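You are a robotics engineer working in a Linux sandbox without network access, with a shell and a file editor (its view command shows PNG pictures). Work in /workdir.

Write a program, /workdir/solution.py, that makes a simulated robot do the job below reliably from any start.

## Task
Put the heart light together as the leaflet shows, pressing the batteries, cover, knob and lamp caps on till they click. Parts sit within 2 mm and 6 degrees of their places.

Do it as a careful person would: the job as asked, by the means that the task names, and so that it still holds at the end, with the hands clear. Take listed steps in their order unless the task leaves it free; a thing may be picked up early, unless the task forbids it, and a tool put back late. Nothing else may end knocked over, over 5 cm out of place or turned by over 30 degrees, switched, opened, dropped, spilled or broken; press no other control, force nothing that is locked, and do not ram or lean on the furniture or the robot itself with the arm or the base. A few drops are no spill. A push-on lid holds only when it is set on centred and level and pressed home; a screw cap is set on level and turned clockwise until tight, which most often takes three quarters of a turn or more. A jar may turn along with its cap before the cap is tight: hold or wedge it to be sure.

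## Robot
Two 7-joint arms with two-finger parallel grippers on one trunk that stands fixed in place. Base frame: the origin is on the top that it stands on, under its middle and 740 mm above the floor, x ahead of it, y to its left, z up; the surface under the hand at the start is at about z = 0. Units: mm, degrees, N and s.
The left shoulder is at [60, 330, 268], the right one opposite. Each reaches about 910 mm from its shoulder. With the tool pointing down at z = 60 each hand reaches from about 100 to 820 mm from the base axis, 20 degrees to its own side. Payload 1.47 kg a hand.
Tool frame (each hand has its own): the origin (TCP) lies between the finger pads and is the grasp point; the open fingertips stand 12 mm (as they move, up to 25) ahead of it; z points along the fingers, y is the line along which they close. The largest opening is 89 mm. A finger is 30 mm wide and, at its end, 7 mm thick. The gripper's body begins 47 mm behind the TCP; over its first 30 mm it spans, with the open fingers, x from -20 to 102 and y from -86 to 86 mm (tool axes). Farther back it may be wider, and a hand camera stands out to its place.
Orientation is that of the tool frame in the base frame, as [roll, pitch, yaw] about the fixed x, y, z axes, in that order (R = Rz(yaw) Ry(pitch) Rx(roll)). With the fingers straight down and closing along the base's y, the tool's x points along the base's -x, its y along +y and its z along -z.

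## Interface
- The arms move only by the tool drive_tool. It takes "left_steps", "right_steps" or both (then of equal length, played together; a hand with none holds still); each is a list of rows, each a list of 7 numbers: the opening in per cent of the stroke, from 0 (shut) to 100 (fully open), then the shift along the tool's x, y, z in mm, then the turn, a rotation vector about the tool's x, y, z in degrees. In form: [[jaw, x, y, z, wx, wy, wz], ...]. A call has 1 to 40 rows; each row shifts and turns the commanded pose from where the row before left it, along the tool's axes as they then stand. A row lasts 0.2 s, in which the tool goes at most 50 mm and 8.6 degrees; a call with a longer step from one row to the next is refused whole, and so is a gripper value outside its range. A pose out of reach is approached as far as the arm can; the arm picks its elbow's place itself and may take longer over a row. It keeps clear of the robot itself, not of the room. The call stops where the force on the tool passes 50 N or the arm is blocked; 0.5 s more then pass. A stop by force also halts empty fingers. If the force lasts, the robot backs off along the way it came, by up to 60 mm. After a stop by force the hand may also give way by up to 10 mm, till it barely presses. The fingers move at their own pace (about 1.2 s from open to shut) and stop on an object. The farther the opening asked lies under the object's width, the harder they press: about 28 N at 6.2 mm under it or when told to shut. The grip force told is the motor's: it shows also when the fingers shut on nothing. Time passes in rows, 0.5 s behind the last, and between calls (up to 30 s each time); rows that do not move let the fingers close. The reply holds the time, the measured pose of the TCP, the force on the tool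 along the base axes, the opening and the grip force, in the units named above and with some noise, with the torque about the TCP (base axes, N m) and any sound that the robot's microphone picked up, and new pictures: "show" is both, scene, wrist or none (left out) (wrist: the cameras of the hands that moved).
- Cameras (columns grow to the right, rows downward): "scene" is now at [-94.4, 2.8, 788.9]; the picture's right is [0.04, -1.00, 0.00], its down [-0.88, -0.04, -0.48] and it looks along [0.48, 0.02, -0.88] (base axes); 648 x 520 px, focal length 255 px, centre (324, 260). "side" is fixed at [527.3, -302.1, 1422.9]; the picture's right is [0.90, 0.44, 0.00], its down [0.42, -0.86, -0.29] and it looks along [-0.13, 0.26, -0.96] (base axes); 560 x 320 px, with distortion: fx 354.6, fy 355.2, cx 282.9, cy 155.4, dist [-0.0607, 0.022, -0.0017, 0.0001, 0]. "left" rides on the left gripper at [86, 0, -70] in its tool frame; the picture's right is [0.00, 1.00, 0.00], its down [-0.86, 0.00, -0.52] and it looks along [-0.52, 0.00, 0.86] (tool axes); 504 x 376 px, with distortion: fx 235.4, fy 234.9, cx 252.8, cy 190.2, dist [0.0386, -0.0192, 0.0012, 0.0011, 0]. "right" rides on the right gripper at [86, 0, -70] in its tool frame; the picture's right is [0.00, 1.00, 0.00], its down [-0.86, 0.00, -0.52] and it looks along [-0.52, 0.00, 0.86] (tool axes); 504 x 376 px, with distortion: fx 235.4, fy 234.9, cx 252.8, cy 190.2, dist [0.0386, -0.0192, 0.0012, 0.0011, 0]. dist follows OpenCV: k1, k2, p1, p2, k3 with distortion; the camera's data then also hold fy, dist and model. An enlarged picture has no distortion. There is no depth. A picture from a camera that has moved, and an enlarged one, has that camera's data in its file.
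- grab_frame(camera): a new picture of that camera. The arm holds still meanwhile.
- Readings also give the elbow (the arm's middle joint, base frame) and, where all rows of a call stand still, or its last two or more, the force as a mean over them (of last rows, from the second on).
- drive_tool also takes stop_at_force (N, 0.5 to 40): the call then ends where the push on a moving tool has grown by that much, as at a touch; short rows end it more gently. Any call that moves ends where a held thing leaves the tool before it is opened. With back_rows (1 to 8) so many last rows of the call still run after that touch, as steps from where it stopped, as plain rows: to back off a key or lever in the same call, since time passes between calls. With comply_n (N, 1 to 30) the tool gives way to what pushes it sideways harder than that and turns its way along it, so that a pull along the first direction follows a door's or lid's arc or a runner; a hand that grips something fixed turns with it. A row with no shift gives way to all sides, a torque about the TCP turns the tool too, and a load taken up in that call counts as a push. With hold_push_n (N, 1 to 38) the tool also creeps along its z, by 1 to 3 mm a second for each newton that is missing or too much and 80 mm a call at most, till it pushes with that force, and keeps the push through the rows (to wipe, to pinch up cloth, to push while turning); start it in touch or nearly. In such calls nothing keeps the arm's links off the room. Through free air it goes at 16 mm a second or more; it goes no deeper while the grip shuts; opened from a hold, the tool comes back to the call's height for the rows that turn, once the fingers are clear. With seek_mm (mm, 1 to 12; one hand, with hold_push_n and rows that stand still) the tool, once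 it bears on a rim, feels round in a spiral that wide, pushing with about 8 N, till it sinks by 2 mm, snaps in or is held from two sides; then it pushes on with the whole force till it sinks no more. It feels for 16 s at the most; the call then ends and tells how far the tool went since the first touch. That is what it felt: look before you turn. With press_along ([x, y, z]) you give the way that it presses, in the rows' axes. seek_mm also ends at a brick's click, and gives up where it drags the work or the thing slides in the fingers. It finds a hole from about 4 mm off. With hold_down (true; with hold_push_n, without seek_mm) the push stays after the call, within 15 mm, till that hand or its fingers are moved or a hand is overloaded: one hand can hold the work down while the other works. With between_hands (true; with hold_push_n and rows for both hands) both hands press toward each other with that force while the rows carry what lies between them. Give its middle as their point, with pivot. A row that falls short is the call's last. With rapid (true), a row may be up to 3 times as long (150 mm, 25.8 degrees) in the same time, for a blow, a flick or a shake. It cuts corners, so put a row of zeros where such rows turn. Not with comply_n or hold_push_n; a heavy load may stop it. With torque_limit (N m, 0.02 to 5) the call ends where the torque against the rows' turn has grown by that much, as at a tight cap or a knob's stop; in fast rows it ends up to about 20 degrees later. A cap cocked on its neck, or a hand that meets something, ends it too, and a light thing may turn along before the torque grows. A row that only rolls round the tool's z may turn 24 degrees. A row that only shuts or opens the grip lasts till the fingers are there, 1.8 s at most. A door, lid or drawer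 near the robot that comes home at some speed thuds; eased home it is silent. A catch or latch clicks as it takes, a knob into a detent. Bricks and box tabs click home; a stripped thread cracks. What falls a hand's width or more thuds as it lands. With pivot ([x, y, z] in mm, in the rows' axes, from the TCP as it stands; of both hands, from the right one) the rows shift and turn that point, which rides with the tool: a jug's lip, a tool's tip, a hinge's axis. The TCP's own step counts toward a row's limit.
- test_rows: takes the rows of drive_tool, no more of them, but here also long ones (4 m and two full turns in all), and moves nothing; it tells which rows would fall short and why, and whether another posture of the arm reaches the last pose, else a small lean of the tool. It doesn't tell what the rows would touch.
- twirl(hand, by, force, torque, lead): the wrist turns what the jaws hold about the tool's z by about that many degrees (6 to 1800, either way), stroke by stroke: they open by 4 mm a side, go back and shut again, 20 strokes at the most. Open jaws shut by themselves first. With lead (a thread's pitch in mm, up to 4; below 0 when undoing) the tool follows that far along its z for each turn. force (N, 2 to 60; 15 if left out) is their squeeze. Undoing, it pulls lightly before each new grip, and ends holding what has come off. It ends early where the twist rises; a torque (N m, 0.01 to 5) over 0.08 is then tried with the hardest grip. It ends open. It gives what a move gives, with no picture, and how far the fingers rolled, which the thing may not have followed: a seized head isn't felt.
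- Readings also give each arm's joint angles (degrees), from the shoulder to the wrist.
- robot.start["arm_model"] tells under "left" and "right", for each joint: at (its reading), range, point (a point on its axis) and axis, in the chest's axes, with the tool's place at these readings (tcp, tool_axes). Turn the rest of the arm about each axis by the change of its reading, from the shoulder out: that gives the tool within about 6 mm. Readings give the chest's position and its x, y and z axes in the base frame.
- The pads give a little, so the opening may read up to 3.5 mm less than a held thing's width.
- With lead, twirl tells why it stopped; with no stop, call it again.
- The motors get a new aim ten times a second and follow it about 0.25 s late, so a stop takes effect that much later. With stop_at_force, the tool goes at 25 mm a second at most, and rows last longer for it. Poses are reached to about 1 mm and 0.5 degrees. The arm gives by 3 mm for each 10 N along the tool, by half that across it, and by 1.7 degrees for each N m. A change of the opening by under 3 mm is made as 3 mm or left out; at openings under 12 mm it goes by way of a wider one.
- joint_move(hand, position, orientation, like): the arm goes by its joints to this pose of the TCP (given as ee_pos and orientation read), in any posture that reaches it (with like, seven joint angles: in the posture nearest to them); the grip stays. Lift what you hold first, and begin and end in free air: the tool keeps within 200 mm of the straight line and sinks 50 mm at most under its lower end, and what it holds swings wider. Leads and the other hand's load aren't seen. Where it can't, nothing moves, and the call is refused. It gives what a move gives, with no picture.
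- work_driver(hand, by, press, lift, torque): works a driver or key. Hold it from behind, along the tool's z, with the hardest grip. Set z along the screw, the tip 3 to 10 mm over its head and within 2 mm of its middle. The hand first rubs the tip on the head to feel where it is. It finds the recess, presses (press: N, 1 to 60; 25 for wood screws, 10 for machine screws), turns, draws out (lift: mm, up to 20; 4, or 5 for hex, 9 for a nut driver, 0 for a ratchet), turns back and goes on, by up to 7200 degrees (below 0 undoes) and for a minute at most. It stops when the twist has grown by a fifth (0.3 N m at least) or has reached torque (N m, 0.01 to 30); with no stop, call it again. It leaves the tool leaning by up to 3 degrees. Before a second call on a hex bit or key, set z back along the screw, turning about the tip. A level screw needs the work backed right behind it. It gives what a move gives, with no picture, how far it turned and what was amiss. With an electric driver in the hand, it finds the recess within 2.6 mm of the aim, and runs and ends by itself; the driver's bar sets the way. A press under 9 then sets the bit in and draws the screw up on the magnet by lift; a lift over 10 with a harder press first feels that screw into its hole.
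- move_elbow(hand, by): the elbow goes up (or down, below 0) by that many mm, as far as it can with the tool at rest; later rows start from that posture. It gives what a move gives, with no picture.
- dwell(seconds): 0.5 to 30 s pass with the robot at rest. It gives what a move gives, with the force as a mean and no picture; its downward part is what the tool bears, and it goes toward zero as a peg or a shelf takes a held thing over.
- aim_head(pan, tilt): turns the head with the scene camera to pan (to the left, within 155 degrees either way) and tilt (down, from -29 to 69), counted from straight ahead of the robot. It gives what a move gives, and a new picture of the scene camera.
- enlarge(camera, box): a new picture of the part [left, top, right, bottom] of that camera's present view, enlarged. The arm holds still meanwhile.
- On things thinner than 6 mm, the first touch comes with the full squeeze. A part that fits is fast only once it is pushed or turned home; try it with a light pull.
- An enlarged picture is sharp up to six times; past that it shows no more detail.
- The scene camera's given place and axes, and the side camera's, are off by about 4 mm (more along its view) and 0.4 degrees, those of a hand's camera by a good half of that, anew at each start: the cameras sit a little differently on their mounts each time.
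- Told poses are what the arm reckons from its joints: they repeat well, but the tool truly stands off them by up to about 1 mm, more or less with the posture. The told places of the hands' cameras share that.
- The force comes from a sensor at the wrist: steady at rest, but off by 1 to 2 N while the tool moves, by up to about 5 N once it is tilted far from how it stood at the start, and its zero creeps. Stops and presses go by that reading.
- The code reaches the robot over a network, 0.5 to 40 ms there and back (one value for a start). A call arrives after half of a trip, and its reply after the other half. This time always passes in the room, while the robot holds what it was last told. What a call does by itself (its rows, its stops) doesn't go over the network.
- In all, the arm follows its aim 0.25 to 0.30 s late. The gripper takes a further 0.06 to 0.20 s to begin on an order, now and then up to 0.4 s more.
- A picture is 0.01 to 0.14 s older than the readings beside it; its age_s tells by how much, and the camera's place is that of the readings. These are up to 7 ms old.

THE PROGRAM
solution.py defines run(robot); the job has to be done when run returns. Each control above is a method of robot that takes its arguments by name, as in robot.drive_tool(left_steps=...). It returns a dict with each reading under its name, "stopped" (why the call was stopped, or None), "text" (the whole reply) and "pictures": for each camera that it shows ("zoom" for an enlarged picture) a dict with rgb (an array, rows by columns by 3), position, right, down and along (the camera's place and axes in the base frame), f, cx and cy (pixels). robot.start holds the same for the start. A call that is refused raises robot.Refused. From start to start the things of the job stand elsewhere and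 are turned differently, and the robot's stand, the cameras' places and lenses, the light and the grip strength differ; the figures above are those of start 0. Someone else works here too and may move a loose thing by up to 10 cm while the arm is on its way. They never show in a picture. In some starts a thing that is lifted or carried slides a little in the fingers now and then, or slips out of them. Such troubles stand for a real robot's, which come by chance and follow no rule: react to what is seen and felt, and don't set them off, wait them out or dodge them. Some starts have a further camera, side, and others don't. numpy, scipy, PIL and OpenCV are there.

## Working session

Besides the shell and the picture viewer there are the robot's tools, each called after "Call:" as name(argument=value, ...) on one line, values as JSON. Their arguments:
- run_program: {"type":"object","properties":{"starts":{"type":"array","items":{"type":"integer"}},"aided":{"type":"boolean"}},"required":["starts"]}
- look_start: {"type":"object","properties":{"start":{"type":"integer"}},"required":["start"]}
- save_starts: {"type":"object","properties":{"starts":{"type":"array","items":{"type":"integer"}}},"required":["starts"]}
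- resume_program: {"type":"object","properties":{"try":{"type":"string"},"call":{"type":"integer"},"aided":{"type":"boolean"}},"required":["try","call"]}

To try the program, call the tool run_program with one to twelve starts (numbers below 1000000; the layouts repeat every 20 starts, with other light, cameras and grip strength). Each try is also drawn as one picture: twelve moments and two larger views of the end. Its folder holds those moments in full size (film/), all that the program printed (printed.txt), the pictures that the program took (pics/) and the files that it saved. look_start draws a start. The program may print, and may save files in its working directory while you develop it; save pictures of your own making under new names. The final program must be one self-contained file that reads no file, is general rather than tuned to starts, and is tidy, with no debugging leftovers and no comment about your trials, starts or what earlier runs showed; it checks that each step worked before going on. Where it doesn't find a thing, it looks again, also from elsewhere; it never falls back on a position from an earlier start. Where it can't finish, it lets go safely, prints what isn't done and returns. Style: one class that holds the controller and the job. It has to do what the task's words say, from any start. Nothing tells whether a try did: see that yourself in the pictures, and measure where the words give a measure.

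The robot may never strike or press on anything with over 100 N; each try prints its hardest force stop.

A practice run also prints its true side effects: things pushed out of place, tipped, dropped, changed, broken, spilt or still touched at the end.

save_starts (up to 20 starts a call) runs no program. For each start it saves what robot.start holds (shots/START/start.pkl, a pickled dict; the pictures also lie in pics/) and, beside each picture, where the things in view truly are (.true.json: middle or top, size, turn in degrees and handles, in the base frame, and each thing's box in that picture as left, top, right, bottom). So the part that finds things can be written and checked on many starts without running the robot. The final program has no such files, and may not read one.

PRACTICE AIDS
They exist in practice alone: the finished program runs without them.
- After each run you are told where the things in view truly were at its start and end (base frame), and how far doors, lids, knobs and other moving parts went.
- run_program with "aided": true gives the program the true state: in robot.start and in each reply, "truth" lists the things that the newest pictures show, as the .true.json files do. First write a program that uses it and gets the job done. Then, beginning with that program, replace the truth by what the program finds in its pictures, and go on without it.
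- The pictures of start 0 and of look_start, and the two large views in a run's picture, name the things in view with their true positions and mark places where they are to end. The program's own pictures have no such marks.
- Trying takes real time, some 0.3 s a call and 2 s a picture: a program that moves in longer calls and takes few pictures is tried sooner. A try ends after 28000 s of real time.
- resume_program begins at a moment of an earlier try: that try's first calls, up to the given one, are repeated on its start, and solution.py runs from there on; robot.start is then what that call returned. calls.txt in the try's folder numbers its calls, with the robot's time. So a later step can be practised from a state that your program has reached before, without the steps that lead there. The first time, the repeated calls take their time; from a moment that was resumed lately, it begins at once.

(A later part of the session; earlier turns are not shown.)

```bash
cd /workdir && sed -n 1000,1480p main.py
```

```text
                break
            if faults[:, 2].max() < allowance:
                return
            goal = raised(frame(carry(self.board @ frame(seat), spots[faults[:, 2].argmax()])), fingertip(0))
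            goal[:3, :3] = pointing_down(bearing(goal[:3, 3] - SHOULDERS[self.hand]) - 90 * SIDES[self.hand])
            self.openings[self.hand] = 0
            self.travel(self.above_all(goal))
            self.feel([raised(goal, -5)], 10, 2)
        raise RuntimeError('it does not lie flat round the lamps')

    def set_aside(self):
        """Stands the held part on free ground, as upright as the hand can get it."""
        self.measure_held()
        load = np.vstack(bodies_of(self.held.name, self.held.grip))
        right_here = raised(self.aim, -clearance(self.heights(), self.aim, load))
        goals = (goal for goal in self.resting_poses()[:40] if self.try_travel([self.above_all(goal)], [goal]))
        goal = next(goals, right_here)
        if self.feel([raised(goal, 6)], 5, 5):
            self.feel([raised(goal, -3)], 3, 1)
        self.release()

    def release(self):
        part = Record(name=self.held.name, pose=settled(self.held.name, self.tool() @ self.held.grip), doubt=-0.7)
        self.loose.append(part)
        opening, self.held = self.held.width + 8, None
        self.grip(opening)
        self.drive([backed(self.aim, 20)], 7)
        return part

    def let_go(self):
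        """Puts down whatever is still held, and lifts the hand clear."""
        self.rise()
        if self.held:
            self.set_aside()

    def look_round(self, name):
        self.try_travel([raised(self.aim, height - self.aim[2, 3]) for height in (190, 140)])
        if self.over_board(self.aim, margin=40):
            self.strays.add(name)
            self.take_stock(self.measure_board(), name)
        else:
            self.take_stock(self.look(self.hand), name)

    # ------------------------------------------------------------ planning

    def rank_grasps(self, part, change_cost):
        """A heap of a part's grasps by their cost, each with the next check due; those tried before cost more."""
        queue = []
        for (centred, grasps), hand in product(grasps_of(part), SIDES):
            stance = posture(hand, backed(centred, 20))
            cost = stance.strain + change_cost * (hand != self.hand) + 0.02 * twist(centred, self.aims[hand])
            for tried in self.tried_grasps:
                if tried.hand == hand and distance(tried.centred, centred) < 6:
                    cost += 12 * likeness(tried.centred, centred) ** 0.3 + 8 * (tilt(inv(tried.centred) @ centred) < 5)
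            for grasp in grasps if stance.possible else ():
                heapq.heappush(queue, (cost + grasp.cost, len(queue), hand, grasp, 'room'))
        return queue

    def choose_grasp(self, part, seat, leeway, change_cost):
        """The cheapest grasp that is clear, within leeway, and in reach; that hand is put to work.

        A change of hands costs extra, and so does a grasp that can't take the part straight to its seat.
        """
        roomy, bare = self.heights(part), self.heights(part, bare=True)
        queue, refusals = self.rank_grasps(part, change_cost), 0
        while queue and refusals < 50:
            cost, number, hand, grasp, check = heapq.heappop(queue)
            if check == 'room':
                cost += tightness(roomy, bare, raised(grasp.tool, leeway), hand_points(grasp.opening, grasp.width))
                if cost < np.inf:
                    heapq.heappush(queue, (cost, number, hand, grasp, 'seat' if grasp.direct else 'reach'))
            elif check == 'seat':
                goals = self.seat_poses(hand, as_held(part, grasp.tool, grasp.width), seat, roomy)
                cost += min(posture(hand, goals[0]).strain, 30) if goals else 50
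                heapq.heappush(queue, (cost, number, hand, grasp, 'reach'))
            else:
                self.use(hand)
                ready = backed(grasp.tool, 40)
                if self.can_follow(self.route(ready), [grasp.tool, raised(grasp.tool, 10), raised(ready, 10)]):
                    return Record(**vars(grasp), hand=hand)
                refusals += 1
                queue = sorted((cost + (arm == hand) * (3 + 60 * likeness(grasp.tool, rival.tool)), k, arm, rival, due)
                               for cost, k, arm, rival, due in queue)
        self.false_leads.append(part)
        raise RuntimeError('neither hand can get at it')

    def seat_poses(self, hand, load, seat, heights):
        """The poses of the hand that put its load on the seat, the easiest first."""
        kind, skin = KINDS[load.name], hand_points(load.width, load.width + 10)
        target = self.board @ frame(seat)
        angles = (0, 180) if kind.form == 'cover' else (0,)
        if kind.form == 'round':
            as_now = bearing(self.aims[hand][:3, 0]) - bearing((target @ inv(load.grip))[:3, 0])
            angles = as_now + np.arange(0, 360, 20)
        goals = [target @ spin(angle) @ inv(load.grip) for angle in angles]
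        stances = [(posture(hand, goal), goal) for goal in goals
                   if tilt(goal) > 165 and clearance(heights, raised(goal, kind.release), skin) > 0]
        return [goal for stance, goal in sorted(stances, key=lambda pair: pair[0].strain) if stance.possible]

    def resting_poses(self):
        """The poses of the hand that put its load down where both hands reach, the best first."""
        kind, heights = KINDS[self.held.name], self.heights()
        uneven = cv2.morphologyEx(heights, cv2.MORPH_GRADIENT, disc(1)) > 0
        room = distance_transform_edt(~uneven & (heights <= MAT_TOP))
        spots = lattice(range(170, 520, 10), range(-300, 301, 10), (0,))
        spots[:, 2] = heights[map_cells(spots)]
        stretch = np.max([abs(norm((spots - shoulder)[:, :2], axis=1) - 450) for shoulder in SHOULDERS.values()], 0)
        merit = np.minimum(room[map_cells(spots)], 130 if kind.form == 'heart' else 60) - 2 * spots[:, 2]
        merit -= 0.3 * np.maximum(stretch - 120, 0) + 0.02 * norm(spots - self.aim[:3, 3], axis=1)
        merit -= sum(15 * (norm(spots - tried.centred[:3, 3], axis=1) < 60) for tried in self.tried_grasps)
        spot = spots[merit.argmax()]
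        load, skin = np.vstack(bodies_of(self.held.name, self.held.grip)), hand_points(self.held.width + 8)
        choices = []
        for heading, pitch in product(range(0, 360, 20), range(-50, 36, 5)):
            goal = frame(axes=pointing_down(heading, pitch))
            goal[:3, 3] = spot - carry(goal, self.held.grip[:3, 3])
            goal = raised(goal, -clearance(heights, goal, load))
            drop = max(1 - clearance(heights, goal, skin), 0)
            stance, part = posture(self.hand, goal), goal @ self.held.grip
            fault = tilt(part) if tilt(part) < 32 else 60 + abs(tilt(part) - 90) + strain_to_right(part)
            if stance.possible and drop < 10:
                choices.append((fault + 3 * drop + stance.strain, raised(goal, drop)))
        return [goal for _, goal in sorted(choices, key=lambda choice: choice[0])]

    def board_bodies(self):
        fitted = [body for name, seat in self.fitted for body in bodies_of(name, frame(seat))]
        return [carry(self.board, body) for body in [SLAB] + BULBS + HOLDER + SHAFT + fitted]

    def supports(self):
        """The bodies on which a small part may have come to lie."""
        hearts = [part for part in self.loose if KINDS[part.name].form == 'heart']
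        return self.board_bodies() + [body for heart in hearts for body in bodies_of(heart.name, heart.pose)]

    def heights(self, without=None, bare=False):
        """A map of how high everything stands, with a small margin round it; if bare, no margin and no cloths."""
        bodies = self.board_bodies() + self.walls + PLINTHS
        bodies += [body for part in self.loose if part is not without for body in bodies_of(part.name, part.pose)]
        if bare:
            return pile_up(self.ground * (self.ground < CLOTH_TOP), bodies)
        return cv2.dilate(pile_up(self.ground, bodies), disc(2))

    def lifts(self, tools):
        """How far each pose must be raised for the hand and its load to pass well over everything."""
        heights = cv2.dilate(np.maximum(self.heights(), 36), np.ones((37, 37), np.uint8))
        load = bodies_of(self.held.name, self.held.grip) if self.held else []
        points = np.vstack([hand_points(self.held.width if self.held else self.openings[self.hand])] + load)
        return [max(10 - clearance(heights, tool, points), 0) for tool in tools]

    def above_all(self, tool):
        return raised(tool, self.lifts([tool])[0])

    def route(self, goal):
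        """Poses that lead to goal over the table's things, round the robot's columns and not past the wrist's stop."""
        pivot = self.held.grip[:3, 3] if self.held else np.zeros(3)
        start, end = (np.r_[carry(tool, pivot), stance.lean, stance.heading]
                      for tool in (self.aim, goal) for stance in [posture(self.hand, tool)])
        count = int(max(norm((end - start)[:3]) / (24 if self.held else 32), norm((end - start)[3:]) / 7.5)) + 2
        tools = [frame(state[:3], turn(state[3:6]) @ pointing_down(state[6])) @ frame(-pivot)
                 for state in np.linspace(start, end, count)]
        for column in COLUMNS:
            back, room = (247, 280) if np.allclose(column, SHOULDERS[self.hand][:2]) else (0, 200)
            away = np.array([backed(tool, back)[:2, 3] - column for tool in tools])
            gaps = norm(away, axis=1)
            shortfalls = np.maximum(np.linspace(min(gaps[0], room), min(gaps[-1], room), count) - gaps, 0)
            tools = [frame((*push, 0)) @ tool for tool, push in zip(tools, unit(away) * shortfalls[:, None])]
        return [raised(tool, lift) for tool, lift in zip(tools, maximum_filter1d(self.lifts(tools), 3))] + [goal]

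    # ------------------------------------------------------------ seeing

    def camera_data(self, name):
        picture = self.robot.start['pictures'].get(name) or self.robot.grab_frame(camera=name)['pictures'][name]
        pose = frame(picture['position'], axes_from(unit(np.array(picture['along'])), 1e3 * np.array(picture['right'])))
        return Record(mount=inv(self.tool(name)) @ pose if name in SIDES else pose, f=picture['f'], gains=np.ones(3),
                      centre=np.array([picture['cx'], picture['cy']]), size=np.array(picture['rgb'].shape[1::-1]))

    def look(self, name, points=None):
        """An undistorted view from that camera, enlarged on the points if there are any."""
        camera = self.cameras[name]
        pose = self.tool(name) @ camera.mount if name in SIDES else camera.mount
        middle = half = camera.size / 2
        if points is not None:
            spots = pixels(Record(pose=pose, f=camera.f, centre=camera.centre), points)
            half = half * np.clip(max(np.ptp(spots, axis=0) / camera.size), 1 / 6, 1)
            middle = np.clip((spots.min(0) + spots.max(0)) / 2, half, camera.size - half)
        box = [round(edge) for edge in np.r_[middle - half, middle + half]]
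        picture = self.robot.enlarge(camera=name, box=box)['pictures']['zoom']
        return Record(camera=name, rgb=np.float32(picture['rgb'] * camera.gains), pose=pose, f=picture['f'],
                      centre=np.array([picture['cx'], picture['cy']]) - 0.5, screens=self.screens(name))

    def look_at(self, name, pose):
        return self.look(self.hand, pose[:3, 3] + (KINDS[name].radius + 10) * unit(lattice(*[(-1, 0, 1)] * 3)))

    def screens(self, camera):
        """The bodies that block a camera's view: the leaflet, and a hand's own fingers."""
        if camera == 'scene':
            return [] if self.leaflet is None else [carry(self.leaflet, LEAFLET)]
        return [carry(self.tool(camera), body) for body in finger_bodies(self.reading[camera + '_gripper_width'])]

    def scan_table(self):
        for side in (1, -1):
            view = self.look('scene', lattice((50, 560), (-60 * side, 620 * side), (0,)))
            self.take_stock(view, 'red heart', 'silver heart')

    def take_stock(self, view, *wanted):
        """Enters what a wide view shows into the map and the list of loose parts; hearts only if they are wanted."""
        for name in wanted:
            if KINDS[name].form == 'heart' and name not in dict(self.fitted):
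                found = spot_heart(view, name, (19,) if view.camera == 'scene' else (19, 8, 40))
                if found.score > 0.45 and colour_share(name, found.pose, view) > 0.5:
                    self.loose = [part for part in self.loose if part.name != name]
                    self.loose.append(Record(name=name, pose=found.pose, doubt=-0.7))
        top = top_view(view, MAT_TOP)
        self.mask_known_things(top)
        self.map_ground(top)
        found = list(self.small_parts_in(top, self.strays.intersection(wanted)))
        in_view = np.zeros(MAP_SHAPE, np.uint8)
        in_view[top.window] = top.seen
        in_view = cv2.erode(in_view, disc(20))

        def outdated(part):
            replaced = any(distance(part.pose, new.pose) < 18 and (new.name == part.name or part.doubt >= 0)
                           for new in found)
            return replaced or (part.doubt >= 0 and in_view[map_cells(part.pose[:3, 3])])

        self.loose = found + [part for part in self.loose if not outdated(part)]

    def small_parts_in(self, top, strays):
        """The small parts in a top view, set on what lies under them; on the board only those kinds count."""
        floor = pile_up(np.minimum(self.ground, MAT_TOP), self.supports())
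        for part in spot_small_parts(top):
            if part.name == 'knob' and 'knob' in dict(self.fitted):
                part.name, part.doubt = 'white cap', part.doubt + 0.3
            places = seen_at_height(top.view, part.pose[:3, 3], LEVELS[:, None] + KINDS[part.name].foot)
            x, y, _ = part.pose[:3, 3] = places[np.argmax(floor[map_cells(places)] >= LEVELS)]
            in_work_area = x < self.leaflet[0, 3] + 100 and abs(y - self.board[1, 3]) < 680
            if in_work_area and (part.name in strays or not self.over_board(part.pose)):
                yield part

    def over_board(self, pose, margin=0):
        return np.all(abs((inv(self.board) @ pose)[:2, 3]) < SLAB.max(0)[:2] + margin)

    def mask_known_things(self, top):
        """Takes the leaflet, the robot, the hearts and the board's fittings out of a top view's colours."""
        blind = [carry(self.leaflet, LEAFLET * (1, 1, 0.4))] + [lathe([(66, 0), (52, 90)], at) for at in COLUMNS]
        blind += [lathe([(40, 0), (40, 50)], shoulder - (75, 0, 0)) for shoulder in SHOULDERS.values()]
        top.seen &= ~hidden_by(top, blind + (self.board_bodies() if top.view.camera == 'scene' else []), 3)
        top.supports = hidden_by(top, self.supports(), 0)
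        covered_up = 'red heart' if 'silver heart' in dict(self.fitted) else None
        known = [(name, self.board @ frame(seat)) for name, seat in self.fitted if name != covered_up]
        known += [(part.name, part.pose) for part in self.loose if KINDS[part.name].form == 'heart']
        for colour in top.masks:
            bodies = [body for name, pose in known if mask_name(KINDS[name].colour) == colour
                      for body in bodies_of(name, pose)]
            if colour == 'grey':
                bodies += [carry(self.board, body) for body in BULBS + HOLDER + SHAFT]
            top.masks[colour] &= top.seen & ~hidden_by(top, bodies, 2)

    def map_ground(self, top):
        """Notes where the bare table, the mats and the cloths are; small gaps take the nearest height."""
        masks = top.masks
        cloth = opened(closed(masks['red'] | masks['orange'] | masks['yellow'], 4), 24)
        mat = opened(masks['mat'] | masks['navy'], 4)
        heights = np.where(cloth, CLOTH_TOP, MAT_TOP * mat)
        gaps, nearest = distance_transform_edt(~(cloth | mat | opened(masks['table'], 2)), return_indices=True)
        self.ground[top.window] = np.where(top.seen & (gaps < 30), heights[tuple(nearest)], self.ground[top.window])

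    def forget(self, part):
        kind = KINDS[part.name]
        reach = kind.radius if kind.form == 'cover' else 10
        self.loose = [other for other in self.loose
                      if KINDS[other.name].form != kind.form or distance(other.pose, part.pose) > reach]

    def board_outlines(self):
        names = dict(self.fitted)
        white = (HOLDER if 'cover' not in names else []) + (SHAFT if 'knob' not in names else [])
        white += BULBS if 'red heart' not in names else []
        outlines = [feature('navy', [SLAB])] + ([feature('white', white)] if white else [])
        return outlines + [feature(KINDS[name].colour, bodies_of(name, frame(seat)))
                           for name, seat in self.fitted if name in ('cover', 'knob', 'yellow cap')]

    def find_board(self, view, slack=(9, 9, 0.1, 0.05, 0.05, 9)):
        """The board's best fit to a view, of those that have more than its rim in the picture."""
        poses = search_shape(top_view(view, BOARD_TOP), 'navy', [SLAB], [SLAB * 1.12], range(0, 180, 5), 2)
        guesses = [on_table(pose) @ spin(angle) for pose in poses for angle in range(0, 360, 90)]
        guesses += [] if self.board is None else [self.board]
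        fits = (fit([view], self.board_outlines(), guess, slack, (12, 8, 5, 3, 2, 1)) for guess in guesses)
        return best_of(found for found in fits if visible(view, carry(found.pose, scaled(SLAB, 0.4))).any())

    def find_board_from_head(self):
        found = self.find_board(self.look('scene', lattice((50, 620), (-450, 400), (0,))))
        if found.score < 0.25:
            raise RuntimeError('the lamp board is not to be seen')
        self.board = on_table(found.pose)

    def measure_board(self):
        """Measures the board anew, from the head if it seems to have been moved; returns the hand camera's view."""
        view = self.look(self.hand)
        load = bodies_of(self.held.name, self.tool() @ self.held.grip) if self.held else []
        screened = Record(**{**vars(view), 'screens': view.screens + load})
        found = fit([screened], self.board_outlines(), self.board, (4, 4, 0.05, 0.02, 0.02, 2))
        if found.score < 0.65:
            found = best_of([found, self.find_board(screened)])
        if found.score > 0.45 and distance(found.pose, self.board) < 35 and twist(found.pose, self.board) < 10:
            self.board = on_table(found.pose)
        else:
            self.park()
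            self.find_board_from_head()
        return view

    def board_lookouts(self):
        middle = self.board[:3, 3] + 150 * UP
        headings = bearing(middle - SHOULDERS[self.hand]) + SIDES[self.hand] * np.array([100, -15, -130])
        return [frame(middle, pointing_down(heading)) @ frame((25, 0, 0)) for heading in headings]

    def calibrate(self):
        """Finds the working hand's camera's true place and colour cast, from views of the board from three sides."""
        camera = self.cameras[self.hand]
        for needed in (3, 3, 2):
            views = [self.look(self.hand) for tool in self.board_lookouts() if self.try_travel([self.above_all(tool)])]
            sightings = [self.find_board(view, (9, 9, 6, 1, 1, 9)) for view in views]
            if len(views) >= needed and min(seen.score for seen in sightings) > 0.65:
                result = reconcile(views, sightings)
                if result.agreed:
                    self.board, camera.mount = result.board, camera.mount @ result.trim
                    camera.gains = np.mean([colour_gains(view, self.board) for view in views], 0)
                    return
            self.park()
            self.find_board_from_head()
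        raise RuntimeError('the lamp board cannot be measured')

    def measure_part(self, part, views):
        """Sets a loose part's pose from close views, having made sure that it is that part."""
        found = fit_part(part.name, part.pose, views)
        witnesses = views if found.score > 0.75 else views[-1:] if found.score > 0.4 else []
        genuine = any(found.score + colour_share(part.name, found.pose, view) > 1.28 for view in witnesses)
        if genuine and part.name == 'knob' and found.score < 0.85:
            genuine = fit_part('white cap', found.pose, views[:1]).score < found.score + 0.1
        if not genuine or any(distance(found.pose, self.board @ frame(seat)) < 4
                              for name, seat in self.fitted if name == part.name):
            self.false_leads.append(part)
            self.forget(part)
            raise RuntimeError('it is not where it was seen')
        backward = part.name == 'battery' and nub_ahead(views, found.pose) < 0
        part.pose = settled(part.name, grounded(part.name, found.pose) @ spin(180 * backward))
        return found

    def measure_held(self):
        """Checks how the held part lies in the fingers; it can only have slid along the pads."""
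        kind, tool = KINDS[self.held.name], self.tool()
        expected = tool @ self.held.grip
        views = [self.look_at(self.held.name, expected)]
        found = fit(views, [kind.outline], expected, (0.4, 1, 0.2, 0.5, 0.5, 1.5), (2, 1, 0.6), tool[:3, :3])
        slid = best_of(fit(views, [kind.outline], tool @ frame(shift) @ self.held.grip, (5, 1, 5, 1.5, 10, 1.5),
                           (6, 4, 2, 1, 0.6), tool[:3, :3]) for shift in ((0, 0, 0), (5, 0, 0), (-5, 0, 0), (0, 0, 5)))
        if slid.score > found.score + 0.08:
            found = slid
        if found.score > 0.3:
            flip = kind.form == 'battery' and nub_ahead(views, found.pose) < 0
            self.held.grip = inv(tool) @ settled(self.held.name, found.pose @ spin(180 * flip), -tool[:3, 2])
        return found

    # ------------------------------------------------------------ moving

    @property
    def aim(self):
        """The pose that the working hand was last told."""
        return self.aims[self.hand]

    def tool(self, hand=None):
        hand = hand or self.hand
        axes = Rotation.from_euler('xyz', self.reading[hand + '_orientation'], degrees=True).as_matrix()
        return frame(self.reading[hand + '_ee_pos'], axes)

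    def force(self):
        return np.array(self.reading[self.hand + '_ft_force'])

    def rows(self, poses):
        jaw = min(100 * self.openings[self.hand] / FULL_OPENING, 100)
        steps = [inv(before) @ after for before, after in zip([self.aim] + poses, poses)]
        return {self.hand + '_steps': [np.r_[jaw, step[:3, 3], turn_of(step)].tolist() for step in steps]}

    def can_follow(self, route, onward=()):
        poses = route[:-1:len(route) // 34 + 1] + route[-1:] + list(onward)
        return 'fall short' not in self.robot.test_rows(**self.rows(poses))['text']

    def play(self, poses, **options):
        """Sends one row for each pose; tells whether nothing stopped the hand."""
        self.reading = self.robot.drive_tool(**self.rows(poses), **options)
        self.aims[self.hand] = self.tool() if self.reading['stopped'] else poses[-1]
        self.clicked |= any(sound in str(self.reading.get('heard')) for sound in ('snap', 'click'))
        return not self.reading['stopped']

    def drive(self, goals, pace, **options):
        """Drives the working hand through these poses by pace a row; tells whether nothing stopped it."""
        poses = []
        for start, goal in zip([self.aim] + goals, goals):
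            count = int(max(distance(start, goal) / pace, twist(start, goal) / min(8.4, pace))) + 1
            poses += [between(start, goal, (k + 1) / count) for k in range(count)]
        for first in range(0, len(poses), 40):
            free = self.play(poses[first:first + 40], **options)
            self.track_aim()
            self.check_load()
            if not free:
                return False
        return True

    def track_aim(self):
        """The robot doesn't tell what its rows add up to: that is estimated from where the hand comes to rest."""
        tool = self.tool()
        lost = distance(tool, self.aim) > 1.3 or twist(tool, self.aim) > 0.9
        self.aims[self.hand] = tool if lost else between(self.aim, tool, 0.3)

    def check_load(self):
        """Fingers that have got to the opening asked hold nothing."""
        if self.held and self.reading[self.hand + '_gripper_width'] < self.openings[self.hand] + 1.5:
            self.held = None
            raise RuntimeError('it slipped out of the fingers')

    def move(self, goals, pace=40):
        if not self.drive(goals, pace) or distance(self.aim, goals[-1]) > 12:
            raise RuntimeError('the arm was stopped on its way')

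    def feel(self, goals, force, pace):
        """Moves till the push on the hand has grown by force; tells whether the way was free."""
        return self.drive(goals, pace, stop_at_force=force)

    def lean(self, goal):
        """Changes the aim while the hand bears on something, so that the arm flexes by the difference."""
        return self.play([between(self.aim, goal, share) for share in (0.25, 0.5, 0.75, 1, 1, 1)])

    def grip(self, opening):
        self.openings[self.hand] = opening
        self.play([self.aim] * 3)

    def rise(self):
        """Draws the hand back along its fingers till it is above everything."""
        self.drive([backed(self.aim, self.lifts([self.aim])[0] / max(-self.aim[2, 2], 0.8))], 12)

    def travel(self, goal):
        self.move(self.route(goal) + [goal])
        self.raise_elbow()

    def raise_elbow(self):
        """The elbow sags sideways over long moves; this keeps it up and off the room."""
        shoulder = SHOULDERS[self.hand]
        sideways = unit(np.cross(UP, backed(self.aim, 247)[:3, 3] - shoulder))
        if abs((self.reading[self.hand + '_elbow'] - shoulder) @ sideways) > 130:
            self.reading = self.robot.move_elbow(hand=self.hand, by=300)

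    def try_travel(self, goals, onward=()):
        """Travels to the first of these poses that the arm can reach and go onward from; tells if there was one."""
        for goal in goals:
            if posture(self.hand, goal).possible and self.can_follow(self.route(goal), onward):
                self.travel(goal)
                return True
        return False

    def unfold(self):
        """Lifts the hand away from the leaflet and parks it with the elbow up and the wrist straight."""
        high = self.aim.copy()
        high[0, 3], high[2, 3] = np.clip(high[0, 3], 300, 400), 370
        self.drive([high], 40)
        goal = lookout(self.hand, *PARKING)
        self.reading = self.robot.joint_move(hand=self.hand, position=goal[:3, 3].tolist(),
                                             orientation=[180, 0, float(bearing(goal[:3, 0]))],
                                             like=[-PARKING[0], -15, 0, 115, 0, 80, 0])
        self.aims[self.hand] = self.tool()

    def park(self):
        goal = lookout(self.hand, *PARKING)
        if distance(self.aim, goal) > 20 and not self.try_travel([goal]):
            self.unfold()

    def use(self, hand):
        if hand != self.hand:
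            self.park()
            self.hand = hand


def run(robot):
    HeartLight(robot).assemble()
```

```bash
cd /workdir && cmp main.py solution.py && echo same && ls runs | tail -8
```

```text
same
027_start108
027_start109
027_start110
027_start111
028_start101
028_start1026
028_start105
028_start106
```

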